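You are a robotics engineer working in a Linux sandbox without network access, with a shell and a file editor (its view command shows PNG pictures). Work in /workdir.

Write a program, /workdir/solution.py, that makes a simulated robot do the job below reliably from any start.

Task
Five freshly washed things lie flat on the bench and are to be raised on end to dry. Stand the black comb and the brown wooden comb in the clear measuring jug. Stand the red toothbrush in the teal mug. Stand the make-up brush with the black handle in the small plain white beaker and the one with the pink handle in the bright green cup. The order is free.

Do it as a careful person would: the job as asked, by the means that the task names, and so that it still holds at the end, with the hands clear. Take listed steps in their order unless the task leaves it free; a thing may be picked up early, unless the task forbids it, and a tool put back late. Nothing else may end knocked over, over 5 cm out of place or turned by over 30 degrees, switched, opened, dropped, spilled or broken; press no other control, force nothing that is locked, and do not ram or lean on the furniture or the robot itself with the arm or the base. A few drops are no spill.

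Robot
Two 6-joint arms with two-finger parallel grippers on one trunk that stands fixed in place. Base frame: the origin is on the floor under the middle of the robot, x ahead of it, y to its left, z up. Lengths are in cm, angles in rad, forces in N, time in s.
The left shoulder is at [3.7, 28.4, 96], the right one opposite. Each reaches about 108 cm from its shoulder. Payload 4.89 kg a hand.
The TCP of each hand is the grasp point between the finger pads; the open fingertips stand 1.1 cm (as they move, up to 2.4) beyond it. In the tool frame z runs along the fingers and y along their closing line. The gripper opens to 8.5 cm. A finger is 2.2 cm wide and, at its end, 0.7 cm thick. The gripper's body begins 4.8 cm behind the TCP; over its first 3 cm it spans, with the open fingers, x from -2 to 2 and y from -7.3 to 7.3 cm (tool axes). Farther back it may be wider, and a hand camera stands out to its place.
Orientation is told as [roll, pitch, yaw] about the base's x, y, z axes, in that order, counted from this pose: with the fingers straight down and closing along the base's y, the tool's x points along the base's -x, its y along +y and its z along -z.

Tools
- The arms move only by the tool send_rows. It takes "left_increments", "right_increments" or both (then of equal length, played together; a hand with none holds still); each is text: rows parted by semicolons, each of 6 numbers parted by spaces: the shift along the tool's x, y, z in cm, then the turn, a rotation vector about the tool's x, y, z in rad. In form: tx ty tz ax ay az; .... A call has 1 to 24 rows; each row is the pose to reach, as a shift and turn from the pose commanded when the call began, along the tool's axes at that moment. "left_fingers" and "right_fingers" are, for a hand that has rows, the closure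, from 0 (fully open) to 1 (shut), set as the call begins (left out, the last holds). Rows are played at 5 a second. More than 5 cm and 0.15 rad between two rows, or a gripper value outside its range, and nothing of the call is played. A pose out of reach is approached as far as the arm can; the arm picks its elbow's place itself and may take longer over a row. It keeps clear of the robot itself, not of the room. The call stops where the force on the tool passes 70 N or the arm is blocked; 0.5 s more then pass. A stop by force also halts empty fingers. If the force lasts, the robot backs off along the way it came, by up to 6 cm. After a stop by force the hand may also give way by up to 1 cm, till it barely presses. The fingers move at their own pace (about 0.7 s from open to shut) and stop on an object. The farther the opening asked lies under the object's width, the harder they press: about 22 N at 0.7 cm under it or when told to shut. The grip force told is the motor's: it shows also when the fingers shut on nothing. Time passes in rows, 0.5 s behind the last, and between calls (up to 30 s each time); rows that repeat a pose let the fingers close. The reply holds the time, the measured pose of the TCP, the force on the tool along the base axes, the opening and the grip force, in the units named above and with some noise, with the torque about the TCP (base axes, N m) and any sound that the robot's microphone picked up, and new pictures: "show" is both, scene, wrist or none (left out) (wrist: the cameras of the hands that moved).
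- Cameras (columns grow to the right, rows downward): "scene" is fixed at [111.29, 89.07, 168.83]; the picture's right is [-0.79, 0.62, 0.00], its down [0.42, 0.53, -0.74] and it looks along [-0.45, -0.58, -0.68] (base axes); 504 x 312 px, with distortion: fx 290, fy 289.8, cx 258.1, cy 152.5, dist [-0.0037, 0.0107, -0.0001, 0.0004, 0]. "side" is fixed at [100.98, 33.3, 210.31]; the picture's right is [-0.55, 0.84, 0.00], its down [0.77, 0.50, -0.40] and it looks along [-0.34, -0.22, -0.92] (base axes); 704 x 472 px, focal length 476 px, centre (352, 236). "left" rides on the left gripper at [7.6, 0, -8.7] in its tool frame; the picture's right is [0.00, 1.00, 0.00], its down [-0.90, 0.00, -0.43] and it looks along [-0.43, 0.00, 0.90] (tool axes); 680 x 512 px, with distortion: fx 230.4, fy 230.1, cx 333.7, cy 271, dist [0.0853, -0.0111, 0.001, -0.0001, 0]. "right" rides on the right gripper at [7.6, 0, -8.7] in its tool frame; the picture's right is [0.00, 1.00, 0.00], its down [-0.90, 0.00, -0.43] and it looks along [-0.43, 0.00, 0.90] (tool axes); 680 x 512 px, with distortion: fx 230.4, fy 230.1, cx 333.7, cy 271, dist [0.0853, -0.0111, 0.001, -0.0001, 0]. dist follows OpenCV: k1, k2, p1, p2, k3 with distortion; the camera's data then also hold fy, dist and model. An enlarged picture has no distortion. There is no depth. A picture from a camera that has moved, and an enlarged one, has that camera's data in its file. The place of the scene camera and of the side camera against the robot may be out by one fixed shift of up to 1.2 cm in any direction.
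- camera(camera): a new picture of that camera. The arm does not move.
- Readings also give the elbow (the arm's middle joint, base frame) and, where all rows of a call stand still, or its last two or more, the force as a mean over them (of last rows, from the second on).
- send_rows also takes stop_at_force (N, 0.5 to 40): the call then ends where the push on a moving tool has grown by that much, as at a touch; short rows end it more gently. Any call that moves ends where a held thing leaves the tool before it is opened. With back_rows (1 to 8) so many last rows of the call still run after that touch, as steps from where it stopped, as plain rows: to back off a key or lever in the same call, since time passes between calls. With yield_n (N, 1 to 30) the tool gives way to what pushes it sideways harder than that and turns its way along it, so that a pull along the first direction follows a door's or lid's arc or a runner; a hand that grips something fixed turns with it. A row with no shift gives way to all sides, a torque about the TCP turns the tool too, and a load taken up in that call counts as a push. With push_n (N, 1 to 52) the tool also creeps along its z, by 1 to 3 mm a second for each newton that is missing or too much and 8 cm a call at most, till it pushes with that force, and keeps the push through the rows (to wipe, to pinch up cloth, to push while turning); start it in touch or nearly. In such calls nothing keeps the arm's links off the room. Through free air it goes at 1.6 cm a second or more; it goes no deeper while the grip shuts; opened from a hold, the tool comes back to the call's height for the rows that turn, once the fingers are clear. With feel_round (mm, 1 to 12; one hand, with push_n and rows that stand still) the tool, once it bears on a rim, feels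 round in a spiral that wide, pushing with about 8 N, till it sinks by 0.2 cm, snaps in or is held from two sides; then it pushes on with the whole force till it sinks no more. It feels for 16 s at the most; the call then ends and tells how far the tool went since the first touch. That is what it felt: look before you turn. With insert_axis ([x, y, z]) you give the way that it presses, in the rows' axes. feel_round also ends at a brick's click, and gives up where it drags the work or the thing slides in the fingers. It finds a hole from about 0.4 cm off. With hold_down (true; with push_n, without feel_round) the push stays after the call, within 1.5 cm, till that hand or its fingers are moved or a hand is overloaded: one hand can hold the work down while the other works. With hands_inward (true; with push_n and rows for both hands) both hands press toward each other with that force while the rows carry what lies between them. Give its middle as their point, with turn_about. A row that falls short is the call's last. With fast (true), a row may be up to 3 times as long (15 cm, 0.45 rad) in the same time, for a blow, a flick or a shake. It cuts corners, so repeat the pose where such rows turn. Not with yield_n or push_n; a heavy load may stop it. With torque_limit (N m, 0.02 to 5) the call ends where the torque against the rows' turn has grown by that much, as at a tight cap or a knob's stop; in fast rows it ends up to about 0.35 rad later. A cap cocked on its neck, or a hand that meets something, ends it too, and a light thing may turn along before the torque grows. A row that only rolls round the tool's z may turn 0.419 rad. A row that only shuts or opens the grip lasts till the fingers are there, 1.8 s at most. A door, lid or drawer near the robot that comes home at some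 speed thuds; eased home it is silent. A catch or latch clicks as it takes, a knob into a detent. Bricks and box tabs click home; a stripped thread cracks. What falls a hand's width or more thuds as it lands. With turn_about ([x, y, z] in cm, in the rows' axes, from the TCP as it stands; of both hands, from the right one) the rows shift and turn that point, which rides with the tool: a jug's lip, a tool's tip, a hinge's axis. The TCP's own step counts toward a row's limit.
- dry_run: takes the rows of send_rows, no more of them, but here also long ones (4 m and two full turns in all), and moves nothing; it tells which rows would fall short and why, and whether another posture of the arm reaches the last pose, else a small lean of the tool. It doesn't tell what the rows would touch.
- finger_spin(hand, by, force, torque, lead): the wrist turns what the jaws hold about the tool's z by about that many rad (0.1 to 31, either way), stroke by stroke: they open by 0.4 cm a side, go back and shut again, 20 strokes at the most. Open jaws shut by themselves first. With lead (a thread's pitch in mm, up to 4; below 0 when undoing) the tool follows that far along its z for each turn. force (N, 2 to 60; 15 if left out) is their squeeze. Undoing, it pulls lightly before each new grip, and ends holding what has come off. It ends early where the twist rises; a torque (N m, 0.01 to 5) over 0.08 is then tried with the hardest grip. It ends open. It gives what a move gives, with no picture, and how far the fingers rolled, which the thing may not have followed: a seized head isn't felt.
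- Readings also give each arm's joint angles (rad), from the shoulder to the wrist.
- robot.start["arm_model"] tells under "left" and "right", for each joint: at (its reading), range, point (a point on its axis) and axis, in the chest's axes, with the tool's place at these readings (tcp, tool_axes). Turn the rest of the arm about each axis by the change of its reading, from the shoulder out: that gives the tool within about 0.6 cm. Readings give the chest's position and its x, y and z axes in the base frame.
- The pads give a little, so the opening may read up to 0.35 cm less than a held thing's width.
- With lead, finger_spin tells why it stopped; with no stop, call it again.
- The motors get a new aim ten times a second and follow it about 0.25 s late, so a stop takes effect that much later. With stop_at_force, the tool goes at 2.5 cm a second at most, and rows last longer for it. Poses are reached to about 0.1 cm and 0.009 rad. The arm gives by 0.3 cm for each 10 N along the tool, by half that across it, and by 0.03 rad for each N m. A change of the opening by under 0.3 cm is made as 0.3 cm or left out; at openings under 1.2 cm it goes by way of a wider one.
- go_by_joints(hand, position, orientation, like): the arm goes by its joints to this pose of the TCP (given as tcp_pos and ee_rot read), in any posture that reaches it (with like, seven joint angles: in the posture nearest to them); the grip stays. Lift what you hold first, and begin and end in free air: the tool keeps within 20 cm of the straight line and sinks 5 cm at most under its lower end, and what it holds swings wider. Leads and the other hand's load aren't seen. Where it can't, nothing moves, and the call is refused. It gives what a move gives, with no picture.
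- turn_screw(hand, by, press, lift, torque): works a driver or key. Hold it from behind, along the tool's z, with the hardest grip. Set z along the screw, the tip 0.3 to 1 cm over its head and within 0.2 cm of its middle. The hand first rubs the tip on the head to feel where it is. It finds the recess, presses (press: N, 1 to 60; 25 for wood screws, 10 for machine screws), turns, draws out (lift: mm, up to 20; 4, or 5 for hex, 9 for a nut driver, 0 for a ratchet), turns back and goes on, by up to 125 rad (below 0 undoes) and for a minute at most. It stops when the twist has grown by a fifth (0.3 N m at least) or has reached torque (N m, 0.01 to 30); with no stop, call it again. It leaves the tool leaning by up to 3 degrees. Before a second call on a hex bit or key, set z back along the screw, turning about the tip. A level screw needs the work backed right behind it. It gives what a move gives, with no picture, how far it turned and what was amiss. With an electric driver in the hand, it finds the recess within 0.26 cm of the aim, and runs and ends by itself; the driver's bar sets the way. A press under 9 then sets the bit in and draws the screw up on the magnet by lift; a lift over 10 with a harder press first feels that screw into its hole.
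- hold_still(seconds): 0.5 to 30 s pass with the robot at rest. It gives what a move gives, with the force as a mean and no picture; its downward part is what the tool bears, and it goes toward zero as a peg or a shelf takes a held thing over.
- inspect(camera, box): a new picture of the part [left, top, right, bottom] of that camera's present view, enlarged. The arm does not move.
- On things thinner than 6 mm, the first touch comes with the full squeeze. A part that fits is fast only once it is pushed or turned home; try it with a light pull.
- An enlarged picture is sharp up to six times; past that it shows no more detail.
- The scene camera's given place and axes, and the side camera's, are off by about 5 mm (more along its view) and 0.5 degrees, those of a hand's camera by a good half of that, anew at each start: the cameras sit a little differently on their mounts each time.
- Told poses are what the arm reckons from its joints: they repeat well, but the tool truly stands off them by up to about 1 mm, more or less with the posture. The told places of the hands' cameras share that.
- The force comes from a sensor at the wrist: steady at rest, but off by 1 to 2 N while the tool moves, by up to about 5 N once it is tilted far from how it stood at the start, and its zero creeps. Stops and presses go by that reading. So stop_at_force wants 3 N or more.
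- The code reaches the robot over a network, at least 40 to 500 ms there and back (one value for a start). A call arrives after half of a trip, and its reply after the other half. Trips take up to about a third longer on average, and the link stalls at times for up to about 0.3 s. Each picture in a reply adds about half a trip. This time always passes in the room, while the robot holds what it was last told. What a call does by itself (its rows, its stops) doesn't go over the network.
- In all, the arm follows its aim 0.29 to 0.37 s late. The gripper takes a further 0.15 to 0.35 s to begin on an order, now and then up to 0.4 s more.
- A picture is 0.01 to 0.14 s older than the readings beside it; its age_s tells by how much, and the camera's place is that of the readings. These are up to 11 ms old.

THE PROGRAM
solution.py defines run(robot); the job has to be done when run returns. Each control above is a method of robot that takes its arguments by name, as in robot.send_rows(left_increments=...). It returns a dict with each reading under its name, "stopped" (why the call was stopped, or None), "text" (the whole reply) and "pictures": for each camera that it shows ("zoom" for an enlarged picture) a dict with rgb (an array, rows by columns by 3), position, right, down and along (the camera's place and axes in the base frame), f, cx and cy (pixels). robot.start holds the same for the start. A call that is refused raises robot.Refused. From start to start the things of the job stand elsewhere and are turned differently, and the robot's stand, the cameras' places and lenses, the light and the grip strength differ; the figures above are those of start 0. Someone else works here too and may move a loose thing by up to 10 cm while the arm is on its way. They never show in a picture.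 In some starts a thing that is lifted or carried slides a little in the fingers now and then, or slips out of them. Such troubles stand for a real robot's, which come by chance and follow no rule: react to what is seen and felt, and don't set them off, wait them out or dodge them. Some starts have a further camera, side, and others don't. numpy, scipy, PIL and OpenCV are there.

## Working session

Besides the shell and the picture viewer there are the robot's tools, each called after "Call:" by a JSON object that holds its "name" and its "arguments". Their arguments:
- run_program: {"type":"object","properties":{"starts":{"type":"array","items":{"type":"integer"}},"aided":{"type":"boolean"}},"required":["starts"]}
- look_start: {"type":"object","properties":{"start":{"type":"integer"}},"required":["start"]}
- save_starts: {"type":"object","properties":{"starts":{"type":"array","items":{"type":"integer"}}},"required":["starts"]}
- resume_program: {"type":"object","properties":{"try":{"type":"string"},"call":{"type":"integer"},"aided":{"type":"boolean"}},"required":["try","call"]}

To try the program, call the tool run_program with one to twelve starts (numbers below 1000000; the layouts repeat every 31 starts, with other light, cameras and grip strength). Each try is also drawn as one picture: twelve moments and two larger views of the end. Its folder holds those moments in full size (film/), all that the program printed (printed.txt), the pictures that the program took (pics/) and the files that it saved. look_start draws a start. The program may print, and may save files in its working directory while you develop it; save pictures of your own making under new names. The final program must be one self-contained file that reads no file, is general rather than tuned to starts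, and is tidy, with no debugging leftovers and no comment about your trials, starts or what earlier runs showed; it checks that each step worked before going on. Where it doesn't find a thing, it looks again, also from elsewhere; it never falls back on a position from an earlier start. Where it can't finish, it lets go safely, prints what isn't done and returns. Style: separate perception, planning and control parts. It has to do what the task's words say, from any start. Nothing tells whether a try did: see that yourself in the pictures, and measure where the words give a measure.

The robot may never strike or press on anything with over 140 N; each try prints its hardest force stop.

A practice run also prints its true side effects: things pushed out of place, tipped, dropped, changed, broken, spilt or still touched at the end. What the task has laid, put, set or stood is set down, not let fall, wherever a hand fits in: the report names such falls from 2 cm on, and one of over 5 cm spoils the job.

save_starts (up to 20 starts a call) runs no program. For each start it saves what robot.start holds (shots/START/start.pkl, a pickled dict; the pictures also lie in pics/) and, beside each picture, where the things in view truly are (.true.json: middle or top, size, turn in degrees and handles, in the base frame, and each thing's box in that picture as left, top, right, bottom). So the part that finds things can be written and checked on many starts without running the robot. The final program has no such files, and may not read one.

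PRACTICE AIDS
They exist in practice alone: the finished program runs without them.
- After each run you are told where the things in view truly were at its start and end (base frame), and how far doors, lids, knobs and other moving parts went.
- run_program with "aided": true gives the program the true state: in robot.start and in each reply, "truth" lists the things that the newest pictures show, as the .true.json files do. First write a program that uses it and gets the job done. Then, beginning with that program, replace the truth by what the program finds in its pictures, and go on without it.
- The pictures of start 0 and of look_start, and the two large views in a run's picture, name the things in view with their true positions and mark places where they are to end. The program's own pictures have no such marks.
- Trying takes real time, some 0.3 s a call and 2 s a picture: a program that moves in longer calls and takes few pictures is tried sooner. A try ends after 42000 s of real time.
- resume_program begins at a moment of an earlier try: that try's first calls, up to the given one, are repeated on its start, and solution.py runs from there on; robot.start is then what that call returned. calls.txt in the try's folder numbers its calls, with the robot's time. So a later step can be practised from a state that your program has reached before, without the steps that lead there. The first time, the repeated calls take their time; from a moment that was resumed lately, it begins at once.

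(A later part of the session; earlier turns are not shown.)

```bash
cd /workdir && cat src/p0_base.py src/p1_models.py
```

```text
"""Stand two combs, a toothbrush and two make-up brushes in their vessels.

Each thing is pinched near its head by a hand that leans over that head, turned
upright, and set down handle first so that it leans on the vessel's rim.

Parts: descriptions, perception (hand cameras only), planning, control, the job.
Lengths are in cm and angles in rad; places are in the base frame.
"""
from collections import Counter
from contextlib import suppress
from dataclasses import dataclass, field, replace
from functools import cache, partial
from itertools import product

import cv2
import numpy as np
from scipy import ndimage
from scipy.spatial.distance import cdist
from scipy.spatial.transform import Rotation, Slerp

HANDS = ("left", "right")
UP = np.array([0.0, 0.0, 1.0])
TOOL_DOWN = np.diag([-1.0, 1.0, -1.0])


def unit(v):
    v = np.asarray(v, float)
    return v / np.maximum(np.linalg.norm(v, axis=-1, keepdims=True), 1e-9)


def heading(angle):
    """Level unit vectors at the given compass angles."""
    angle = np.asarray(angle, float)
    return np.stack([np.cos(angle), np.sin(angle), np.zeros_like(angle)], -1)


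def compass(step):
    """Angles all round, so many degrees apart."""
    return np.radians(np.arange(0, 360, step))


def turn(vector):
    """Rotation matrices of rotation vectors, of any leading shape."""
    vector = np.asarray(vector, float)
    return Rotation.from_rotvec(vector.reshape(-1, 3)).as_matrix().reshape(vector.shape + (3,))


def frame(position, axes):
    """4x4 poses from positions and 3x3 matrices whose columns are the axes."""
    shape = np.broadcast_shapes(np.shape(position)[:-1], np.shape(axes)[:-2])
    pose = np.zeros(shape + (4, 4))
    pose[..., :3, :3], pose[..., :3, 3], pose[..., 3, 3] = axes, position, 1.0
    return pose


def transform(pose, points):
    """Points (n, 3) carried by poses (..., 4, 4), as (..., n, 3)."""
    return points @ np.swapaxes(pose[..., :3, :3], -1, -2) + pose[..., None, :3, 3]


def shifted(pose, offset):
    return frame(pose[..., :3, 3] + offset, pose[..., :3, :3])


def swung(pose, turns, pivot):
    """A pose after each of some turns about a point."""
    return frame(pivot + turns @ (pose[:3, 3] - pivot), turns @ pose[:3, :3])


def combos(*values):
    """Every combination of the given values, one per row."""
    return np.stack(np.meshgrid(*values, indexing="ij"), -1).reshape(-1, len(values))


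def tool_pose(reading, hand):
    axes = Rotation.from_euler("xyz", reading[hand + "_ee_rot"]).as_matrix() @ TOOL_DOWN
    return frame(np.array(reading[hand + "_tcp_pos"], float), axes)


# ======================================================================================
# Descriptions: what the vessels, the things and the hand are like
# ======================================================================================

BENCH_HEIGHTS = np.arange(78.0, 94.0, 0.25)    # the bench top is measured within this range
AREA = np.array([[42.0, -92.0], [118.0, 88.0]])  # the level region that is searched
RELIEF_CELL = 0.5
TALLEST = 26.0              # nothing within reach is taken to rise higher over the bench


@dataclass(frozen=True)
class VesselKind:
    """An open cone. Radii are outer ones; a clear vessel has a handle and a spout."""
    name: str
    colour: str
    base: float
    rim: float
    height: float
    wall: float = 0.3
    floor: float = 0.5

    @property
    def clear(self):
        return self.colour == "tint"


JUG = VesselKind("clear measuring jug", "tint", 4.9, 5.95, 14.5, 0.25, 0.4)
MUG = VesselKind("teal mug", "teal", 3.0, 3.6, 10.0)
CUP = VesselKind("bright green cup", "green", 3.3, 4.0, 7.5)
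BEAKER = VesselKind("white beaker", "white", 2.7, 3.2, 8.0)
VESSELS = (MUG, CUP, BEAKER, JUG)
JUG_HANDLE = np.array([[5.9, 13.0], [8.8, 13.0], [9.6, 12.4], [9.6, 3.0]])  # (radius, height)


@dataclass(frozen=True)
class ThingKind:
    """A long thing. Its own x runs from the handle's end (the foot) to the head."""
    name: str
    vessel: VesselKind
    outline: tuple      # (x, least y, greatest y) as it lies
    parts: tuple        # (from x, to x, colour); the first is the handle
    level: float        # height of its axis as it lies
    grips: tuple        # x of the places where it is pinched to be stood up
    slope: float = 0.0  # rise of its axis toward the head as it lies
    roll: int = 0       # degrees by which the jaws may be rolled about it and still reach under its axis
    flat: bool = False  # flat things show either face

    @property
    def length(self):
        return self.outline[-1][0]

    def edges(self, x):
        knots = np.array(self.outline)
        return np.interp(x, knots[:, 0], knots[:, 1]), np.interp(x, knots[:, 0], knots[:, 2])

    def width(self, x):
        low, high = self.edges(x)
        return high - low


def comb(name, colour, length, grips):
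    half = length / 2
    outline = ((0, -1.4, 0.5), (half - 2, -1.4, -0.05), (half, -1.4, -0.45),
               (half + 0.1, -1.4, 1.4), (length, -1.4, 1.4))
    parts = ((0, half, colour), (half, length, colour))
    return ThingKind(name, JUG, outline, parts, 0.25, grips, flat=True)


def make_up_brush(name, colour, vessel):
    radii = ((0, 0.4), (8.4, 0.75), (10.9, 0.8), (13.0, 1.1), (14.3, 0.9), (14.8, 0.3))
    parts = ((0, 8.4, colour), (8.7, 10.6, "metal"), (10.9, 14.8, "hair"))
    return ThingKind(name, vessel, tuple((x, -r, r) for x, r in radii), parts, 0.9, (9.9,), slope=0.02, roll=12)


def toothbrush(name, colour, vessel):
    radii = ((0, 0.4), (7, 0.7), (9.9, 0.58), (10, 0.3), (15.1, 0.3), (15.2, 0.55), (18, 0.55))
    parts = ((0, 10, colour), (10, 15.1, colour), (15.3, 18, "bristle"))
    return ThingKind(name, vessel, tuple((x, -r, r) for x, r in radii), parts, 0.45, (13.0,))


THINGS = (      # short ones first: they are less in the way once they stand
    make_up_brush("black make-up brush", "black", BEAKER),
    make_up_brush("pink make-up brush", "pink", CUP),
    toothbrush("red toothbrush", "red", MUG),
    comb("black comb", "black", 19.0, (16.0, 17.2)),
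    comb("brown comb", "brown", 24.0, (17.0, 18.5, 20.0)),
)


def chain(start, end, radius, count):
    """Spheres (x, y, z, radius) along a line; the ends may have a leading shape."""
    share = np.linspace(0, 1, count)[:, None]
    centres = np.asarray(start)[..., None, :] * (1 - share) + np.asarray(end)[..., None, :] * share
    return np.concatenate([centres, np.full(centres.shape[:-1] + (1,), radius)], -1)


def carried(poses, spheres):
    """Spheres of a moving frame at each of its poses."""
    centres = transform(poses, spheres[:, :3])
    return np.concatenate([centres, np.broadcast_to(spheres[:, 3:], centres.shape[:-1] + (1,))], -1)


@dataclass
class Vessel:
    kind: VesselKind
    centre: np.ndarray      # of its underside
    handles: tuple = ()     # compass angles at which its handle may be
    score: float = 0.0

    def fittings(self):
        """Spheres that fill the handle and the spout."""
        spheres = [np.zeros((0, 4))]
        for out in heading(self.handles):
            knots = self.centre + JUG_HANDLE[:, :1] * out + JUG_HANDLE[:, 1:] * UP
            spout = self.centre - self.kind.rim * out + (self.kind.height - 1.0) * UP
            spheres += [chain(knots[0], knots[1], 1.2, 3), chain(knots[2], knots[3], 1.2, 8), np.r_[spout, 1.3]]
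        return np.vstack(spheres)

    def offset(self, other):
        return float(np.linalg.norm(self.centre - other.centre))

    def hides(self, eye, points):
        """Whether the vessel's wall stands between an eye above it and the points."""
        kind, place = self.kind, points - self.centre
        ray = (eye - points) * (kind.height - place[..., 2:]) / np.maximum(eye[2] - points[..., 2:], 0.1)
        nearest = np.clip(-(place * ray)[..., :2].sum(-1) / ((ray[..., :2] ** 2).sum(-1) + 1e-9), 0, 1)

        def outside(at):
            return np.hypot(at[..., 0], at[..., 1]) - kind.base - (kind.rim - kind.base) * at[..., 2] / kind.height

        crossed = np.where(outside(place) < 0, outside(place + ray) > -kind.wall,
                           np.minimum(outside(place + nearest[..., None] * ray), outside(place + ray)) < 0.2)
        return crossed & (place[..., 2] < kind.height)

    @property
    def mouth(self):
        return self.centre + self.kind.height * UP


@dataclass
class Thing:
    kind: ThingKind
    pose: np.ndarray        # its own frame, with the origin at the foot
    score: float = 0.0

    def point(self, x):
        return self.pose[:3, 3] + np.multiply.outer(x, self.pose[:3, 0])

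    @property
    def middle(self):
        return self.point(self.kind.length / 2)

    @property
    def ends(self):
        return self.point(np.array([0, self.kind.length]))

    def spheres(self):
        return carried(self.pose, thing_spheres(self.kind))

    def coincides(self, other):
        """Whether most of it lies where another thing does."""
        return np.median(cdist(self.spheres()[:, :3], other.spheres()[:, :3]).min(1)) < 0.9

    def offset(self, other):
        """How far its ends lie from those of another sighting, at the most."""
        return float(np.linalg.norm(self.ends - other.ends, axis=1).max())


@dataclass
class Load:
    """A thing in a hand."""
    hand: str
    kind: ThingKind
    hold: np.ndarray        # the thing's pose in the tool frame
    width: float            # between the pads

    def spheres(self):
        return carried(self.hold, thing_spheres(self.kind))


def thing_spheres(kind):
    """Spheres that fill a thing, in its own frame."""
    x = np.linspace(0.4, kind.length - 0.4, int(kind.length))
    low, high = kind.edges(x)
    if kind.flat:
        return np.vstack([np.c_[x, y, 0 * x, 0 * x + 0.35] for y in (low + 0.3, high - 0.3)])
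    return np.c_[x, 0 * x, 0 * x, high]


JAW_MAX = 8.5
PAD_HALF_WIDTH = 1.1
PAD_THICKNESS = 0.75
PAD_GIVE = 0.05             # by which the hand gives at a light touch
CAMERA_PLACE = np.array([7.6, 0, -8.7])
CAMERA_SPHERES = np.array([[8.3, 0, -10.0, 2.4], [6.5, 0, -12.0, 1.6], [4.5, 0, -13.0, 1.6]])


def fingertip(opening):
    """How far the fingertips stand beyond the TCP: they swing forward as the jaws shut."""
    return 1.1 + np.sqrt(5.75 ** 2 - (opening / 2 - 0.55) ** 2) - 4.4


def pad_spheres(opening):
    tip, y = fingertip(opening), (opening + PAD_THICKNESS) / 2
    centres = combos([-0.7, 0, 0.7], [-y, y], tip - np.array([0.4, 1.1, 1.9, 2.7]))
    return np.c_[centres, np.full(len(centres), 0.45)]


def gripper_spheres(opening):
    """Spheres that fill the gripper behind its pads, in the tool frame."""
    tip, half, shut = fingertip(opening), opening / 2, 1 - opening / JAW_MAX
    knuckle = (6.2 - 0.65 * shut ** 2, -8.8 + 2.4 * shut)
    links = (((half + 0.8, tip - 1.8), (half + 0.9, tip - 3.6), 0.65, 0.3, 3),
             ((half + 1.0, tip - 4.4), (half + 2.5, tip - 5.1), 0.8, 0.6, 2),
             ((half + 2.6, tip - 5.3), knuckle, 0.85, 0.5, 5),
             ((half + 0.8, tip - 4.5), (1.6, -7.5), 0.9, 1.1, 4))
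    parts = [chain([x, side * a[0], a[1]], [x, side * b[0], b[1]], radius, count)
             for a, b, radius, spread, count in links
             for side in (-1, 1) for x in (-spread, spread)]
    parts.append(chain([0, -3.2, -8.3], [0, 3.2, -8.3], 2.0, 4))
    parts.append(chain([0, 0, -11.0], [0, 0, -14.0], 3.9, 2))
    parts.append(combos([-4.3], [-0.8, 0.8], [-9.2, -10.8], [1.35]))    # the plug, opposite the camera
    return np.vstack(parts)


def hand_spheres(opening):
    return np.vstack([pad_spheres(opening), gripper_spheres(opening), CAMERA_SPHERES])
```

```bash
cd /workdir && sed -n 1,400p src/p2_perception.py
```

```text
# ======================================================================================
# Perception
# ======================================================================================

SEARCH = 26.0               # how far round its last place a lost thing is sought
# Scores, from 0 to 1, that count as a sighting:
VESSEL_SEEN, CLEAR_VESSEL_SEEN, VESSEL_PLAINLY_SEEN = 0.35, 0.17, 0.47
LYING_SEEN, STILL_SEEN, PLAINLY_SEEN = 0.45, 0.33, 0.62
HELD_SEEN, STANDING_SEEN, FALLEN_SEEN, PROPPED_SEEN = 0.5, 0.3, 0.42, 0.56
LAYER_SCALE = np.float32(2000)  # colour layers are stored as whole numbers
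LOOKS = {                   # the ways in which a colour may show, in glare and in shadow
    "black": ("black", "matt black", "dark"), "brown": ("brown", "matt brown"),
    "pink": ("pink", "any pink", "pink in green"), "red": ("red", "any red"),
}


def ramp(value, none, full):
    return np.clip((value - none) / (full - none), 0, 1)


def band(value, a, b, c, d):
    return ramp(value, a, b) * ramp(value, d, c)


def blur(image, sigma):
    return cv2.GaussianBlur(image.astype(np.float32), (0, 0), sigma)


def lookup(image, u, v):
    """Bilinear samples of an image at pixel coordinates of any shape."""
    pad = -u.size % 512 or 512
    maps = [np.pad(c.ravel().astype(np.float32), (0, pad)).reshape(-1, 512) for c in (u, v)]
    values = cv2.remap(image, *maps, cv2.INTER_LINEAR, borderMode=cv2.BORDER_CONSTANT)
    return values.reshape((-1,) + image.shape[2:])[:u.size].reshape(u.shape + image.shape[2:])


def colour_layers(rgb):
    """How much each pixel is of each colour, judged against the bench's wood beside it."""
    log = np.log(blur(rgb, 0.6) + 10)
    a, b, light = log[..., 0] - log[..., 1], log[..., 1] - log[..., 2], log.mean(2)
    woody = (a > 0.03) & (a < 0.4) & (b > 0.1) & (b < 0.6) & (light > 3.7)
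    if woody.sum() < 500:
        woody[:] = True
    for spread in (1.0, 0.1):
        near = woody & (abs(a - np.median(a[woody])) < spread) & (abs(b - np.median(b[woody])) < spread)
        woody = near if near.any() else woody
    a, b = a - np.median(a[woody]), b - np.median(b[woody])
    wood = band(a, -0.10, -0.06, 0.07, 0.11) * band(b, -0.16, -0.10, 0.12, 0.2) * ramp(light, 3.3, 3.7)
    size = wood.shape[::-1]
    sums = [cv2.resize(blur(cv2.resize(layer, None, fx=0.125, fy=0.125, interpolation=cv2.INTER_AREA), 2.5), size)
            for layer in (light * wood, wood)]
    shade = light - (sums[0] + 0.01 * np.median(light[woody])) / (sums[1] + 0.01)
    slope = np.hypot(*np.gradient(light))
    layers = {
        "wood": wood * ramp(shade, -0.6, -0.35),
        "matt black": band(a, -0.45, -0.3, 0.02, 0.12) * ramp(b, -0.55, -0.4)
        * np.maximum(ramp(b, -0.08, -0.17) * ramp(shade, -0.1, -0.4), ramp(shade, -0.4, -0.8)),
        "dark": ramp(shade, -1.0, -1.7),
        "matt brown": band(a, 0.08, 0.18, 0.55, 0.7) * band(b, -0.22, -0.12, 0.2, 0.35) * ramp(shade, 0.0, -0.25),
        "any red": ramp(a, 0.08, 0.28) * ramp(b, -0.65, -0.5) * ramp(b - 0.25 * a, -0.12, -0.22),
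        "any pink": band(a, 0.03, 0.15, 0.5, 0.65) * band(b, -0.7, -0.55, -0.3, -0.15),
        "hair": band(a, -0.03, 0.07, 0.4, 0.55) * band(b, -0.45, -0.3, -0.03, 0.08) * ramp(shade, -0.3, -0.6),
        "metal": band(a, -0.15, -0.08, 0.2, 0.3) * band(b, -0.25, -0.15, 0.2, 0.3) * ramp(shade, -0.8, -0.45),
        "white": band(a, -0.3, -0.2, -0.06, -0.01) * band(b, -0.42, -0.32, -0.15, -0.08) * ramp(shade, -1.2, -0.9),
        "green": ramp(a, -0.2, -0.4) * ramp(b, -0.05, 0.1),
        "teal": ramp(a, -0.25, -0.45) * band(b, -0.6, -0.48, -0.1, 0.0),
        "tint": -(light + 2 * b),       # clear plastic darkens and greys what lies behind it
        "edge": np.minimum(slope / (4 * np.median(slope[woody]) + 1e-4), 1),
        "grain": np.clip(blur(light, 1.2) - blur(light, 5), -0.05, 0.05) * cv2.erode(wood, np.ones((9, 9))),
        "tone": np.dstack([2 * a, 2 * b, shade]),
    }
    glare = band(a, -0.3, -0.2, -0.05, 0.0) * band(b, -0.55, -0.42, -0.18, -0.1)
    sheen = band(a, -0.02, 0.06, 0.3, 0.45) * band(b, -0.35, -0.27, -0.14, -0.08)
    layers["black"] = np.maximum(layers["matt black"], 0.65 * glare)
    layers["brown"] = np.maximum(layers["matt brown"], 0.65 * sheen)
    layers["red"] = layers["any red"] * (0.4 + 0.6 * ramp(a, 0.3, 0.65))
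    layers["pink"] = layers["any pink"] * ramp(b, -0.2, -0.33) * ramp(shade, -0.4, -0.15)
    layers["pink in green"] = band(a, -0.35, -0.15, 0.5, 0.65) * band(b, -0.7, -0.55, -0.15, -0.05) \
        * ramp(blur(layers["green"], 8), 0.1, 0.3)
    pale = band(a, -0.3, -0.2, 0.2, 0.4) * band(b, -0.55, -0.42, -0.18, -0.1)
    layers["bristle"] = np.maximum(0.5 * layers["red"], pale)
    return {name: np.rint(layer * LAYER_SCALE).astype(np.int16) for name, layer in layers.items()}


class Camera:
    """The lens and place of one picture; mount is the camera's offset in the tool frame."""

    def __init__(self, picture, tool, mount=np.zeros(3)):
        self.eye = np.asarray(picture["position"], float) + tool[:3, :3] @ mount
        self.axes = np.array([picture["right"], picture["down"], picture["along"]], float)
        self.focal = picture["f"], picture.get("fy", picture["f"])
        self.middle = picture["cx"], picture["cy"]
        self.dist = picture.get("dist", np.zeros(5))

    def pixels(self, points):
        """Pixel coordinates of points; those behind or far beside the lens get (-9, -9)."""
        local = (points - self.eye) @ self.axes.T
        depth = np.maximum(local[..., 2], 1e-3)
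        x, y = local[..., 0] / depth, local[..., 1] / depth
        k1, k2, p1, p2, k3 = self.dist
        r = np.minimum(x * x + y * y, 4.0)
        gain = 1 + r * (k1 + r * (k2 + r * k3))
        u = self.focal[0] * (x * gain + 2 * p1 * x * y + p2 * (r + 2 * x * x)) + self.middle[0]
        v = self.focal[1] * (y * gain + 2 * p2 * x * y + p1 * (r + 2 * y * y)) + self.middle[1]
        return np.where(r < 4, u, -9), np.where(r < 4, v, -9)


class View(Camera):
    """A hand camera's picture, sorted by colour, with the gripper masked out."""

    def __init__(self, reading, hand, mount):
        picture, self.tool = reading["pictures"][hand], tool_pose(reading, hand)
        super().__init__(picture, self.tool, mount)
        self.layers = colour_layers(picture["rgb"])
        self.open = np.zeros(picture["rgb"].shape[:2], np.uint8)
        self.open[2:-2, 2:-2] = 255
        opening = float(np.clip(reading[hand + "_grip_width"], 0, JAW_MAX))
        self.mask(carried(self.tool, pad_spheres(opening)), 0.0)
        self.mask(carried(self.tool, gripper_spheres(opening)), 0.15)

    def mask(self, spheres, margin):
        """Leave out the pixels that show these spheres."""
        ring = heading(np.linspace(0, 2 * np.pi, 12, endpoint=False))
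        centres = spheres[:, :3]
        sight = unit(centres - self.eye)
        across = unit(np.cross(sight, self.axes[0]))
        spokes = ring[:, :1] * across[:, None] + ring[:, 1:2] * np.cross(sight, across)[:, None]
        u, v = self.pixels(centres[:, None] + spokes * (1.05 * spheres[:, 3, None, None] + margin))
        for outline in np.stack([u, v], -1):
            outline = outline[outline[:, 0] != -9].round().astype(np.int32)
            if len(outline) > 2:
                cv2.fillConvexPoly(self.open, outline, 0)

    def locate(self, points, vessels=()):
        """The pixels of points, and whether the picture shows them past the vessels."""
        pixels = self.pixels(points)
        seen = lookup(self.open, *pixels) > 252
        sight = unit(points - self.eye) if vessels else None
        for vessel in vessels:
            if not vessel.kind.clear:
                toward = vessel.centre + vessel.kind.height / 2 * UP - self.eye
                bound = np.hypot(vessel.kind.rim + 0.5, vessel.kind.height / 2)
                in_line = seen & (sight @ toward > np.sqrt(max(toward @ toward - bound ** 2, 0)))
                seen[in_line] = ~vessel.hides(self.eye, points[in_line])
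        return pixels, seen

    def read(self, layer, pixels):
        return lookup(self.layers[layer], *pixels) / LAYER_SCALE

    def sample(self, layer, points, vessels=()):
        pixels, seen = self.locate(points, vessels)
        return self.read(layer, pixels), seen

    def detail(self, points):
        """The weight of this view at the points: near and steep views count most."""
        ray = points - self.eye
        distance = np.linalg.norm(ray, axis=-1)
        return np.minimum((40 / distance) ** 2 * (0.1 + 0.9 * (ray[..., 2] / distance) ** 2), 3.0)

    def onto(self, points, height):
        """Where the sight lines through the points meet a level, or each of a column of levels."""
        ray = points - self.eye
        return self.eye + ray * (height - self.eye[2]) / np.minimum(ray[..., 2:], -1e-3)


def polish(score, start, steps, rounds=5):
    """Climb a score, which takes rows of parameters, on ever finer grids."""
    pattern = combos(*[[0, -step, step] if step else [0] for step in steps])
    best = np.asarray(start, float)
    for level in range(rounds):
        for _ in range(6):
            trials = best + pattern / 2 ** level
            values = score(trials)
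            best = trials[np.argmax(values)]
            if np.argmax(values) == 0:
                break
    return best, float(values.max())


def best_of(fits, least=0.0):
    """The fit with the highest score, or None if none scores enough."""
    return max((fit for fit in fits if fit and fit.score > least), key=lambda fit: fit.score, default=None)


def peaks(rows, values, count, apart):
    """Indices of the best rows that lie apart from each other."""
    values, chosen = values.astype(float), []
    while len(chosen) < count and np.isfinite(values).any():
        chosen.append(int(np.argmax(values)))
        values[np.linalg.norm(rows - rows[chosen[-1]], axis=1) < apart] = -np.inf
    return chosen


def level_grid(step, height, low=AREA[0], high=AREA[1]):
    x, y = np.meshgrid(np.arange(low[0], high[0], step), np.arange(low[1], high[1], step), indexing="ij")
    return np.stack([x, y, np.full_like(x, height)], -1)


def camera_mount(readings, hand):
    """The camera's offset from its stated place, from where its pictures show the open pads."""
    tool = tool_pose(readings[-1], hand)
    camera = Camera(readings[-1]["pictures"][hand], tool)
    brightest = np.max([reading["pictures"][hand]["rgb"] for reading in readings], 0)
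    image = np.log(brightest.mean(2) + 20).astype(np.float32)
    x, y, z = PAD_HALF_WIDTH, JAW_MAX / 2, fingertip(JAW_MAX) - 0.2
    edges = [(chain([x, s * (y + 0.15), z], [x, s * (y + 0.55), z], 0, 5), [0, 0, 1]) for s in (-1, 1)]
    edges += [(chain([0.8 * x, s * y, z], [-0.8 * x, s * y, z], 0, 8), [0, -s, 0]) for s in (-1, 1)]
    edges += [(chain([-x, s * y, z - 0.4], [-x, s * y, z - 3.1], 0, 10), [0, -s, 0]) for s in (-1, 1)]
    points = np.vstack([line[:, :3] for line, _ in edges])
    outward = np.vstack([np.tile(normal, (len(line), 1)) for line, normal in edges])

    def contrast(mounts, gap=0.07):
        outer, inner = (lookup(image, *camera.pixels(transform(tool, points + side * outward - mounts[:, None])))
                        for side in (gap, -gap))
        return (outer - inner).mean(1) - 0.1 * (mounts ** 2).sum(1)

    trials = combos(*[np.arange(-0.6, 0.61, 0.15)] * 3)
    return polish(contrast, trials[np.argmax(contrast(trials, 0.15))], [0.08] * 3, 3)[0]


def bench_height(views):
    """The level at which the views agree best on the grain of the wood."""
    def agreement(height):
        points = level_grid(0.5, height)
        grain, seen = map(np.array, zip(*(view.sample("grain", points) for view in views)))
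        grain = grain * seen
        return (grain.sum(0) ** 2 - (grain ** 2).sum(0)).sum() / (grain ** 2 * (seen.sum(0) - 1)).sum()

    coarse = max(BENCH_HEIGHTS[::4], key=agreement)
    return float(max(BENCH_HEIGHTS[abs(BENCH_HEIGHTS - coarse) < 1], key=agreement))


def fused(views, layer, points, vessels=()):
    """A layer's mean over the views that show the points."""
    total, weights = 0.0, 1e-3
    for view in views:
        values, seen = view.sample(layer, points, vessels)
        weight = seen * view.detail(points)
        total, weights = total + weight * values, weights + weight
    return (total / weights).astype(np.float32)


def bench_outline(views, height):
    """The convex outline of the wooden top."""
    points = level_grid(0.5, height)
    wood = (fused(views, "wood", points) > 0.5).astype(np.uint8)
    labels, _ = ndimage.label(cv2.morphologyEx(wood, cv2.MORPH_OPEN, np.ones((5, 5), np.uint8)))
    labels[labels == 0] = -1
    largest = np.argmax(np.bincount(labels[labels > 0], minlength=1))
    return cv2.convexHull(points[labels == largest][:, :2].astype(np.float32))[:, 0]


def inset(outline, points):
    """How far level points lie inside a convex outline."""
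    along = unit(np.roll(outline, -1, 0) - outline)
    inward = np.c_[-along[:, 1], along[:, 0]]
    inward *= np.sign(((outline.mean(0) - outline) * inward).sum(1, keepdims=True))
    return (points[..., :2] @ inward.T - (outline * inward).sum(1)).min(-1)


def disc(radius):
    """The cells of the relief that lie within a radius of one of them."""
    steps = RELIEF_CELL * np.arange(-int(radius / RELIEF_CELL), int(radius / RELIEF_CELL) + 1)
    return np.hypot(steps, steps[:, None]) <= radius


def grounded(cells):
    """Of the marked cells of a stack of levels, those under which most cells are marked too."""
    return cells & (np.cumsum(cells, 0) > 0.7 * np.arange(1, len(cells) + 1)[:, None, None])


def relief(views, height, outline):
    """How high whatever stands on the bench rises over each cell of the level grid.

    A place is empty where the views see wood through it; of the rest of a column,
    the top is where the views agree best on its colour. What is slender and rises
    out of view is taken to be tall.
    """
    ground, rises = level_grid(RELIEF_CELL, height), np.arange(0.5, TALLEST, 0.75)[:, None, None]
    solid, misfit, unseen = [], [], []
    for rise in rises.ravel():
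        tones = np.zeros((len(views),) + ground.shape, np.float32)
        seen, wood = np.zeros(tones.shape[:3], bool), np.zeros(ground.shape[:2], np.float32)
        for i, view in enumerate(views):
            near = abs(ground[0, :, 1] - view.eye[1]) < 48
            pixels, seen[i][:, near] = view.locate(ground[:, near] + rise * UP)
            tones[i][:, near] = view.read("tone", pixels)
            wood[:, near] += seen[i][:, near] * view.read("wood", pixels)
        count = seen.sum(0)
        mean = (tones * seen[..., None]).sum(0) / np.maximum(count, 1)[..., None]
        misfit.append(blur((seen * np.minimum(abs(tones - mean).sum(-1), 1)).sum(0) / np.maximum(count - 1, 1), 1))
        solid.append((wood < 1.5) & (wood <= 0.4 * count) & (count > 1))
        unseen.append((count < 2) & (wood < 0.5))
    misfit = np.where(rises <= (grounded(solid) * rises).max(0), misfit, np.inf)
    tops = ndimage.median_filter(((misfit < misfit.min(0) + 0.04) * rises).max(0), 3)
    covered, margin = fused(views, "wood", ground) < 0.25, inset(outline, ground)
    tops = np.maximum(tops, RELIEF_CELL * covered) * (margin > 1)
    broad = ndimage.binary_dilation(ndimage.binary_opening(tops > 0, disc(3.7)), disc(2.5))
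    slender = ndimage.binary_opening(covered & ~broad & (margin > 3), disc(0.75))
    return np.where(slender & (grounded(np.logical_or(solid, unseen)) & unseen).any(0), TALLEST, tops)


def distance_field(tops):
    """How far each cell over the level grid lies from a relief; negative within it."""
    def to_zeros(mask):
        cells = cv2.distanceTransform(mask.astype(np.uint8), cv2.DIST_L2, cv2.DIST_MASK_PRECISE)
        return RELIEF_CELL * cells.clip(0, 99)

    levels = np.arange(RELIEF_CELL / 2, 36, RELIEF_CELL, dtype=np.float32)
    beside = np.array([to_zeros(tops <= level) for level in levels])
    room = np.empty(tops.shape + levels.shape, np.float32)
    for i, level in enumerate(levels):
        below = slice(max(i - 24, 0), i + 1)
        outside = np.hypot(beside[below], (level - levels[below])[:, None, None]).min(0)
        room[..., i] = outside - np.minimum(to_zeros(tops > level), np.maximum(tops - level, 0))
    return room


# ---- Vessels -------------------------------------------------------------------------

def silhouette(view, kind, centres):
    """Points on the outline of vessels as the view casts it on the bench, and outward normals."""
    lift = view.eye[2] - centres[:, 2:]
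    scale = lift / np.maximum(lift - kind.height, 1.0)
    offset = (centres - view.eye) * [1, 1, 0] * (scale - 1)
    radius = kind.rim * scale
    distance = np.linalg.norm(offset, axis=1, keepdims=True) + 1e-6
    tangent = np.arccos(np.clip((kind.base - radius) / distance, -1, 1))
    ones, arc, side = np.ones_like(tangent), np.linspace(-1, 1, 20), np.linspace(0.15, 0.85, 5)
    angle = np.hstack([tangent * arc, np.pi + (np.pi - tangent) * arc[2::3], tangent + 0 * side, 0 * side - tangent])
    share = ones * np.r_[np.ones(20), np.zeros(6), side, side]
    real = (share == 1) | (tangent < 3.1)
    normals = heading(angle + np.arctan2(offset[:, 1:2], offset[:, :1]))
    reach = kind.base + share * (radius - kind.base)
    return centres[:, None] + share[..., None] * offset[:, None] + reach[..., None] * normals, normals, real


def outline_evidence(view, kind, centres, gap):
    """What one view says, point by point, about a vessel at each centre; and which points it shows."""
    points, normals, real = silhouette(view, kind, centres)
    inner, inner_seen = view.sample(kind.colour, points - gap * normals)
    outer, outer_seen = view.sample(kind.colour, points + gap * normals)
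    seen = inner_seen & outer_seen & real
    if not kind.clear:
        return inner - outer * (1 - 0.6 * inner * view.sample("edge", points)[0]), seen
    step = np.clip((inner - outer) / 0.12, -1, 1) * (0.3 + 0.7 * view.sample("metal", points - 2 * gap * normals)[0])
    out = np.tile(heading(np.linspace(0, 2 * np.pi, 18, endpoint=False)), (2, 1))
    radius, height = np.repeat([[kind.base, 0.2], [kind.rim - 0.1, kind.height]], 18, 0).T[..., None]
    circles = centres[:, None] + radius * out + height * UP
    edge, edge_seen = view.sample("edge", circles)
    beside = sum(view.sample("edge", circles + side * (gap + 0.35) * out)[0] for side in (-1, 1)) / 2
    return np.hstack([step, 1.5 * (edge - beside)]), np.hstack([seen, edge_seen])


def vessel_scores(views, kind, centres, gap=0.25):
    """How well a vessel shows at each centre (0 to 1), and the weight of the views that show it."""
    total, weights = np.zeros(len(centres)), np.zeros(len(centres))
    for view in views:
        detail = np.minimum(view.detail(centres), 1.5)
        near = np.flatnonzero(detail > 0.12)
        if len(near):
            evidence, seen = outline_evidence(view, kind, centres[near], gap)
            total[near] += detail[near] * (evidence * seen).mean(1)
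            weights[near] += detail[near] * seen.mean(1)
    return total / (weights + 0.2), weights


def least_score(kind):
    return CLEAR_VESSEL_SEEN if kind.clear else VESSEL_SEEN


def fit_vessel(views, kind, centre):
    def score(rows):
        return vessel_scores(views, kind, np.c_[rows, np.full(len(rows), centre[2])])[0]

    best, value = polish(score, centre[:2], [0.4, 0.4], 4)
    return Vessel(kind, np.r_[best, centre[2]], score=value)


def find_vessel(views, kind, centres):
    """The best fit of a vessel among candidate centres, or None."""
    if kind.clear:
        floor = centres[:, None] + 0.6 * kind.base * heading(np.arange(6))
        centres = centres[fused(views, "metal", floor).mean(1) > 0.5]
    else:
        centres = centres[fused(views, kind.colour, centres + UP * kind.height / 2) > 0.35]
    if not len(centres):
        return None
    values = vessel_scores(views, kind, centres, 0.6)[0]
    return best_of((fit_vessel(views, kind, centres[i]) for i in peaks(centres, values, 4, 2.5)), least_score(kind))


def vessel_near(views, vessel):
    """The best fit of a vessel in the neighbourhood of its last place, or None."""
    centres = level_grid(0.8, vessel.centre[2], vessel.centre[:2] - 12, vessel.centre[:2] + 12).reshape(-1, 3)
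    same = fit_vessel(views, vessel.kind, vessel.centre)
    moved = best_of([find_vessel(views, vessel.kind, centres)], same.score + 0.15)
    return best_of([same, moved], least_score(vessel.kind))
```

```bash
cd /workdir && sed -n 400,800p src/p2_perception.py
```

```text
def handle_edges(views, jug, poses):
    """How well the edges of a jug's handle, spout and scale show at each of its poses."""
    (inner, top), _, (outer, _), (_, bottom) = JUG_HANDLE
    rim, height = jug.rim, jug.height
    lines = [([inner + 0.5, 1.1, top], [outer, 1.1, top], [0, 0.7, 0], 8),
             ([outer + 0.4, 0.8, top], [outer + 0.4, 0, top], [0.7, 0, 0], 2),
             ([outer, 1.0, top - 2], [outer, 0.9, bottom + 1], [0, 0.7, 0], 6),
             ([-rim - 1.0, 0.3, height], [-rim - 0.3, 1.9, height], [-0.6, 0.3, 0], 4)]
    points = [chain(a, b, 0, count)[:, :3] * [1, side, 1] for a, b, _, count in lines for side in (1, -1)]
    aside = [np.tile(off, (count, 1)) * [1, side, 1] for _, _, off, count in lines for side in (1, -1)]
    marks = np.array([[0.0, -np.interp(z, [0, height], [jug.base, rim]), z] for z in np.linspace(4, 13, 12)])
    points = np.vstack([*points, marks])
    aside = np.vstack([*aside, np.resize([[3.2, 1.1, 0], [-3.2, 1.1, 0]], marks.shape)])
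    on, off = transform(poses, points), transform(poses, points + aside)
    total, weights = 0.0, 1e-3
    for view in views:
        edge, seen = view.sample("edge", on)
        weight = seen * np.minimum(view.detail(on), 1.5)
        plain = 0.2 + 0.8 * view.sample("metal", off)[0]
        total = total + (weight * plain * (edge - view.sample("edge", off)[0])).sum(1)
        weights = weights + weight.sum(1)
    return total / weights


def handle_shade(views, poses):
    """How much darker than the bench on both sides a jug's handle shows at each of its poses."""
    (inner, top), _, (outer, _), (_, bottom) = JUG_HANDLE
    bars = (chain([inner + 1.0, 0, top], [outer - 0.3, 0, top], 0, 6),
            chain([outer, 0, top - 1.5], [outer, 0, bottom + 0.8], 0, 10))
    total, weights = 0.0, 4.0
    for bar, view in product(bars, views):
        points = transform(poses, bar[:, :3])
        across = unit(np.cross(points[:, -1:] - points[:, :1], points - view.eye))
        broad = np.minimum(abs((across * poses[:, None, :3, 1]).sum(-1, keepdims=True)), 1)
        half = broad + 0.3 * np.sqrt(1 - broad ** 2)
        weight, steps = np.minimum(view.detail(points), 1.5) * view.sample("metal", points)[0] ** 2, []
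        for side in (across, -across):
            on, on_seen = view.sample("tint", points + side * np.maximum(half - 0.6, 0))
            off, off_seen = view.sample("tint", points + side * (half + 0.6))
            weight = weight * on_seen * off_seen * view.sample("metal", points + side * (half + 0.6))[0]
            steps.append(np.clip((on - off) / 0.07, -1, 1))
        total, weights = total + (weight * np.min(steps, 0)).sum(1), weights + weight.sum(1)
    return total / weights


def handle_angles(views, jug):
    """The compass angles at which a jug's handle may be: one, unless the views leave it in doubt."""
    angles, views = compass(3), best_views(views, jug.mouth, 7)
    poses = frame(jug.centre, turn(angles[:, None] * UP))
    scores = handle_shade(views, poses) + 2 * handle_edges(views, jug.kind, poses)
    scores = ndimage.gaussian_filter1d(scores, 0.7, mode="wrap")
    return tuple(angles[i] for i in peaks(heading(angles), scores, 4, 0.35) if scores[i] > scores.max() - 0.15)


# ---- Things --------------------------------------------------------------------------

@cache
def pattern_of(kind, step=0.35):
    """Samples of each part: its colour and rows of (x, half widths aside, cm aside, weight).

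    Weights are positive on the part and negative in its surround; the thing's ends count more.
    """
    body = [(0, 0, 1), (0.5, 0, 1), (-0.5, 0, 1), (1, -0.15, 1), (-1, 0.15, 1)]
    surround = [(1, 0.2, -1), (1, 0.55, -1), (-1, -0.2, -1), (-1, -0.55, -1)]
    pattern = []
    for start, end, colour in kind.parts:
        rows = [(x, share, aside, weight * (2.5 if min(x, kind.length - x) < 1 else 1))
                for x in np.linspace(start + 0.15, end - 0.15, int((end - start) / step) + 1)
                for share, aside, weight in body + surround * (colour != "metal")]
        beyond = [x for tip, way in ((0, -1), (kind.length, 1)) if tip in (start, end)
                  for x in tip + way * np.arange(0.2, 1, step)]
        rows = np.array(rows + [(x, share, 0, -3) for x in beyond for share in (-0.7, 0, 0.7)])
        for side in (rows[:, 3] > 0, rows[:, 3] < 0):
            rows[side, 3] /= abs(rows[side, 3].sum())
        pattern.append((colour, rows))
    return pattern


def pattern_points(kind, rows, poses, eye):
    """Where the samples of a part lie, for each pose, when it is seen from an eye."""
    x, share, aside, _ = rows.T
    low, high = kind.edges(x)
    across, half = unit(np.cross(poses[:, :3, 0], poses[:, :3, 3] - eye)), (high - low) / 2
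    if kind.flat:
        broad, thin = (abs((across * poses[:, :3, axis]).sum(1, keepdims=True)) for axis in (1, 2))
        half = broad * half + thin * kind.level
    return transform(poses, np.c_[x, (low + high) / 2, 0 * x]) + (share * half + aside)[..., None] * across[:, None]


def joint_score(parts, shown):
    """One score from those of a thing's parts: every part that is in view has to fit, the handle most."""
    weights = np.minimum(2 * np.array(shown), 1)
    weights[0] *= 2
    mean = (weights * np.log(np.maximum(parts, 0) + 0.05)).sum(0) / (weights.sum(0) + 1e-6)
    return (np.exp(mean) - 0.05) * np.minimum(np.mean(shown, 0) / 0.5, 1) ** 0.5


def thing_scores(views, kind, poses, vessels=(), part_count=None):
    """How well a thing, or its first parts, shows at each pose, from 0 to 1."""
    middles = poses[:, :3, 3] + poses[:, :3, 0] * kind.length / 2
    vessels = [vessel for vessel in vessels if np.linalg.norm(vessel.centre - middles[0]) < 30]
    parts, shown = [], []
    for colour, rows in pattern_of(kind)[:part_count]:
        sides = np.c_[np.maximum(rows[:, 3], 0), np.maximum(-rows[:, 3], 0)]
        totals, weights, most = 0.0, 1e-3, 0.0
        for view in views:
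            pixels, seen = view.locate(pattern_points(kind, rows, poses, view.eye), vessels)
            values = np.array([view.read(look, pixels) for look in LOOKS.get(colour, [colour])])
            detail = view.detail(middles)[:, None]
            totals, weights = totals + detail * ((values * seen) @ sides), weights + detail * (seen @ sides)
            most = np.maximum(most, seen @ sides[:, 0])
        parts.append(((totals / weights) @ [1, -1]).max(0))
        shown.append(most)
    return joint_score(parts, shown)


def best_views(views, point, count=5):
    """Those of the views that show a point in most detail."""
    showing = [view for view in views if view.sample("wood", point[None])[1][0]] or views
    return sorted(showing, key=lambda view: -view.detail(point))[:count]


def fit_thing(views, kind, poses, start, steps, vessels=()):
    """The thing at the best of the poses that a function makes of rows of parameters near a start."""
    best, score = polish(lambda rows: thing_scores(views, kind, poses(rows), vessels), start, steps, 3)
    return Thing(kind, poses(best[None])[0], score)


def lying_poses(kind, rows, face):
    """Poses from rows of (x, y, z of the middle, compass angle, slope); face is 1 or -1."""
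    along = heading(rows[:, 3]) * np.cos(rows[:, 4:]) + UP * np.sin(rows[:, 4:])
    across = face * heading(rows[:, 3] + np.pi / 2)
    return frame(rows[:, :3] - along * kind.length / 2, np.stack([along, across, np.cross(along, across)], -1))


def handle_in_view(views, thing, vessels):
    """Whether a view shows much of the place of a thing's handle: a head alone is no sighting."""
    start, end, _ = thing.kind.parts[0]
    return any(view.locate(thing.point(np.linspace(start, end, 10)), vessels)[1].mean() > 0.35 for view in views)


def find_lying(views, kind, height, vessels, low=AREA[0], high=AREA[1]):
    """The best fit of a thing that lies flat on the given level, or None."""
    cell = 0.25
    grid = level_grid(cell, height + kind.level, low, high)
    pattern = pattern_of(kind, 0.7)
    maps = {colour: blur(fused(views, colour, grid, vessels), 0.8) for colour in {colour for colour, _ in pattern}}
    key = maps[pattern[0][0]]
    slim = ((key > 0.25) & (key > blur(key, 6) + 0.08))[::2, ::2]
    seeds = grid[::2, ::2][slim][np.argsort((blur(key, 6) - key)[::2, ::2][slim])[:1200]]
    if not len(seeds):
        return None
    pivot = np.array([kind.parts[0][1] / 2, np.mean(kind.edges(kind.parts[0][1] / 2)), 0])
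    rows, faces, values = [], [], []
    for face, angle in product((1, -1) if kind.flat else (1,), compass(4)):
        pose = lying_poses(kind, np.array([[0, 0, 0, angle, 0]]), face)
        middles = seeds - transform(pose[0], pivot[None])
        parts = []
        for colour, samples in pattern:
            cells = (middles[:, None, :2] + pattern_points(kind, samples, pose, 100 * UP)[..., :2] - low) / cell
            parts.append(lookup(maps[colour], cells[..., 1], cells[..., 0]) @ samples[:, 3])
        value = joint_score(parts, np.ones_like(parts))
        rows.append(np.r_[middles[np.argmax(value)], angle, kind.slope])
        faces.append(face)
        values.append(value.max())
    rows = np.array(rows)
    apart = np.c_[rows[:, :2], 8 * heading(rows[:, 3]), 5 * np.array(faces)]
    poses = [lying_poses(kind, rows[i:i + 1], faces[i])[0] for i in peaks(apart, np.array(values), 3, 3.0)]
    fits = [refit_lying(views, Thing(kind, pose), vessels) for pose in poses]
    return best_of(fit for fit in fits if handle_in_view(views, fit, vessels))


def refit_lying(views, thing, vessels):
    """The best fit of a thing near where it was, slid and turned on its level."""
    def poses(rows):
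        return shifted(swung(thing.pose, turn(rows[:, 2:] * UP), thing.middle), rows * [1, 1, 0])

    return fit_thing(best_views(views, thing.middle), thing.kind, poses, np.zeros(3), [0.3, 0.3, 0.03], vessels)


def refit_held(views, load, tool, vessels):
    """The best fit of a pinched thing that may have slid between the pads and swung about their closing line.

    One view can hardly tell a swing from a slide, so the fit scores only as well as its worst view.
    """
    thing = Thing(load.kind, tool @ load.hold)
    along, closing = thing.pose[:3, 0], tool[:3, 1]
    tip = tool[:3, 3] + tool[:3, 2] * fingertip(load.width)
    pinch = thing.point((tip - thing.pose[:3, 3]) @ along)

    def poses(rows):
        swing = turn(rows[:, 1:] * closing)
        return shifted(swung(thing.pose, swing, pinch), rows[:, :1] * (swing @ along))

    def scores(rows):
        return np.array([thing_scores([view], thing.kind, poses(rows), vessels, 1) for view in views])

    def merit(rows):
        return np.log(scores(rows) + 0.05).mean(0) - 0.04 * np.linalg.norm(rows / [1, 0.15], axis=1)

    trials = combos(np.arange(-3, 3.1, 0.5), np.radians(np.arange(-48, 49, 2)))
    best = polish(merit, trials[np.argmax(merit(trials))], [0.25, 0.02], 3)[0][None]
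    return Thing(thing.kind, poses(best)[0], scores(best).min())


def find_propped(views, kind, height, vessels, place):
    """The best fit of a thing near a place that lies on top of others or leans on them, or None."""
    views, fits = best_views(views, place, 4), []
    for view, rise in product(views[:2], (1.5, 5.0)):
        seed = find_lying([view], kind, height + rise, vessels, place[:2] - SEARCH, place[:2] + SEARCH)
        if seed is None:
            continue
        poses = partial(lying_poses, kind, face=np.sign(seed.pose[2, 2]))
        levels = combos(*[height + kind.level + np.arange(0, 12, 0.8)] * 2)
        foot, head = (view.onto(seed.point(x), levels[:, i:i + 1]) for i, x in enumerate((0, kind.length)))
        along = unit(head - foot)
        trials = np.c_[(foot + head) / 2, np.arctan2(along[:, 1], along[:, 0]), np.arcsin(along[:, 2])]
        start = trials[np.argmax(thing_scores(views, kind, poses(trials), vessels))]
        fits.append(fit_thing(views, kind, poses, start, [0.4, 0.4, 0.4, 0.04, 0.04], vessels))
    return best_of(fits, PROPPED_SEEN)


def leaning_poses(kind, vessel, rows, head_up=True):
    """Poses of a thing that leans in a vessel with an end on its floor.

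    The rows hold that end's x and y from the middle, the compass angle at which the thing
    meets the rim, its spin about itself (0: a face toward the rim) and its gap to the rim.
    """
    shape, (x, y, bearing, spin, gap) = vessel.kind, rows.T
    depth, mouth = shape.height - shape.floor, shape.rim - shape.wall
    half = max(np.abs(kind.edges(depth)))
    reach = np.sqrt(mouth ** 2 - half ** 2) - kind.level - half * abs(np.sin(spin)) if kind.flat else mouth - half
    low = np.c_[x, y, 0 * x]
    along = unit(heading(bearing) * (reach - gap)[:, None] + depth * UP - low)
    low = low + vessel.centre + (shape.floor + 0.1) * UP
    if not head_up:
        low, along = low + kind.length * along, -along
    across = unit(np.cross(along, heading(bearing)))
    return frame(low, turn(along * spin[:, None]) @ np.stack([along, across, np.cross(along, across)], -1))


def find_standing(views, kind, vessel, vessels, head_up=True):
    """The best fit of a thing that leans in a vessel."""
    views = best_views(views, vessel.mouth)
    room = vessel.kind.base - vessel.kind.wall - 0.5
    spins = compass(60) if kind.flat else [0.0]
    bearing, ahead, aside, spin = combos(compass(10), [-1, -0.4, 0.1, 0.6], [-0.5, 0, 0.5], spins).T
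    low = room * (heading(bearing) * ahead[:, None] + heading(bearing + np.pi / 2) * aside[:, None])
    trials = np.c_[low[:, :2], bearing, spin]

    def poses(rows):
        inside = rows[:, :2] * room / np.maximum(np.linalg.norm(rows[:, :2], axis=1, keepdims=True), room)
        return leaning_poses(kind, vessel, np.c_[inside, rows[:, 2:], np.zeros(len(rows))], head_up)

    def scores(rows, views=views):
        each = np.sort([thing_scores([view], kind, poses(rows), vessels) for view in views], 0)
        return each[len(views) // 3:].mean(0)       # one of several views may be screened

    starts = trials[peaks(trials * [1, 1, 5, 1], scores(trials, views[:3]), 2, 2.0)]
    fits = [polish(scores, start, [0.5, 0.5, 0.08, 0.3 * kind.flat], 3) for start in starts]
    return best_of(Thing(kind, poses(row[None])[0], score) for row, score in fits)


# ---- The whole scene -----------------------------------------------------------------

@dataclass
class Scene:
    height: float           # of the bench top
    outline: np.ndarray     # of the bench top
    vessels: dict = field(default_factory=dict)
    things: dict = field(default_factory=dict)
    room: np.ndarray = None  # distance to the clutter, over the level grid and upward
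    bumps: list = field(default_factory=list)   # tool poses at which a hand did not meet what was foreseen
    put: set = field(default_factory=set)       # things that were last left in their vessels
    places: dict = field(default_factory=dict)  # where each thing was last held or plainly seen

    def raise_by(self, rise):
        """Correct the height of the bench, and of all that is on it."""
        self.height += rise
        for kind, vessel in self.vessels.items():
            self.vessels[kind] = replace(vessel, centre=vessel.centre + rise * UP)
        for kind, thing in self.things.items():
            self.things[kind] = replace(thing, pose=shifted(thing.pose, rise * UP))

    def stands(self, kind):
        """Whether a thing was last seen with its foot on the floor of its vessel."""
        if kind not in self.things or kind.vessel not in self.vessels:
            return False
        thing, vessel = self.things[kind], self.vessels[kind.vessel]
        return np.linalg.norm(thing.point(0) - vessel.centre) < vessel.kind.base + 0.3 and thing.pose[2, 0] > 0.6

    def holder(self, thing):
        """The vessel on whose floor an end of a thing rests, or None."""
        return next((vessel for vessel in self.vessels.values()
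                     if np.linalg.norm(thing.ends - vessel.centre, axis=1).min() < vessel.kind.base), None)

    def missing(self):
        return [kind for kind in VESSELS + THINGS if kind not in self.vessels and kind not in self.things]

    def spread(self):
        """Places spread along the near part of the bench."""
        (near, right), (_, left) = self.outline.min(0), self.outline.max(0)
        return [np.array([near + 18, y, self.height]) for y in np.linspace(right + 18, left - 18, 5)]

    def take_in(self, views, kinds=VESSELS + THINGS):
        for kind in kinds:
            (self.seek_vessel if kind in VESSELS else self.seek_thing)(views, kind)

    def seek_vessel(self, views, kind):
        """Note where the views show a vessel: near its last place if it is there, else anywhere."""
        last = self.vessels.pop(kind, None)
        centres = level_grid(0.8, self.height).reshape(-1, 3)
        centres = centres[inset(self.outline, centres) > 0]
        for other in self.vessels.values():
            centres = centres[np.linalg.norm(centres - other.centre, axis=1) > kind.base + other.kind.base]
        vessel = (last and vessel_near(views, last)) or find_vessel(views, kind, centres)
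        if vessel:
            if kind.clear:
                vessel.handles = last.handles if last and last.offset(vessel) < 1 else handle_angles(views, vessel)
            self.vessels[kind] = vessel

    def note_thing(self, kind, fits, least):
        """Note the best of a thing's fits that is over the bench and not where another thing fits better."""
        others = [thing for thing in self.things.values() if thing.kind is not kind]
        thing = best_of([fit for fit in fits if fit and inset(self.outline, fit.ends).max() > 0 and not any(
            other.score > fit.score and fit.coincides(other) for other in others)], least)
        if thing:
            self.things[kind] = thing
            if thing.score > PLAINLY_SEEN or kind not in self.places:
                self.places[kind] = thing.middle
                self.put.discard(kind)
            if self.stands(kind):
                self.put.add(kind)
        return thing

    def seek_standing(self, views, kind):
        """Note a thing that was left in its vessel if the views show it there; a faint sign will do."""
        vessel = self.vessels.get(kind.vessel)
        standing = kind in self.put and vessel and find_standing(views, kind, vessel, self.vessels.values())
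        return self.note_thing(kind, [standing], STANDING_SEEN)

    def seek_thing(self, views, kind):
        """Note where the views show a thing: in its vessel or flat on the bench.

        The clutter holds look-alikes, so a thing whose place was known has to show plainly.
        """
        self.things.pop(kind, None)
        if not self.seek_standing(views, kind):
            lying = find_lying(views, kind, self.height, self.vessels.values())
            self.note_thing(kind, [lying], PLAINLY_SEEN if kind in self.places else LYING_SEEN)

    def seek_near(self, views, thing):
        """Note where near views show a lying thing: about where it was, unless it shows better elsewhere."""
        if self.holder(thing):      # the wall screens most of it, so what several views showed holds
            return thing
        vessels, middle = self.vessels.values(), thing.middle[:2]
        same = refit_lying(views, thing, vessels)
        moved = find_lying(views, thing.kind, self.height, vessels, middle - SEARCH, middle + SEARCH)
        fits = best_of([same], STILL_SEEN), best_of([moved], max(PLAINLY_SEEN, same.score + 0.05))
        return self.note_thing(thing.kind, fits, 0)

    def seek_fallen(self, views, kind, place):
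        """Note where near views show a thing that may have come to rest in any way near a place."""
        vessels, standing = self.vessels.values(), self.seek_standing(views, kind)
        least = standing.score + 0.15 if standing else 0
        flat = find_lying(views, kind, self.height, vessels, place[:2] - SEARCH, place[:2] + SEARCH)
        if not self.note_thing(kind, [flat], max(least, PLAINLY_SEEN)):
            fits = [find_standing(views, kind, vessel, vessels, head_up) for head_up in (True, False)
                    for vessel in vessels if np.linalg.norm(vessel.centre - place) < vessel.kind.rim + kind.length]
            propped = find_propped(views, kind, self.height, vessels, place)
            self.note_thing(kind, [flat, propped, *fits], max(least, FALLEN_SEEN))

    def map_clutter(self, views):
        """Note how far each place lies from whatever else stands on the bench."""
        tops, ground = relief(views, self.height, self.outline), level_grid(RELIEF_CELL, self.height)
        known = [np.r_[vessel.centre, vessel.kind.rim + 2.0][None] for vessel in self.vessels.values()]
        known += [vessel.fittings() for vessel in self.vessels.values()]
        known += [thing.spheres() for thing in self.things.values()]
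        for x, y, _, radius in np.vstack(known + [np.zeros((0, 4))]):
            tops[np.hypot(ground[..., 0] - x, ground[..., 1] - y) < radius + 1.2] = 0
        filled = ndimage.grey_closing(tops, 5) * (tops > 0)     # hollow things count as full
        tops = np.maximum(ndimage.grey_opening(filled, 3), np.minimum(tops, RELIEF_CELL))
        labels, count = ndimage.label((tops > 1.5) & (tops < TALLEST))
        for label in range(1, count + 1):       # plain faces seem higher in their middles than they are
            blob = labels == label
            tops[blob] = 1.15 * np.minimum(tops[blob], np.percentile(tops[blob], 65))
        self.room = distance_field(tops)

    def clutter(self, points):
        """How far points lie from the clutter; negative within it."""
        cells = np.rint((points - np.r_[AREA[0], self.height + RELIEF_CELL / 2]) / RELIEF_CELL).astype(int)
        return self.room[tuple(np.moveaxis(np.clip(cells, 0, np.array(self.room.shape) - 1), -1, 0))]
```

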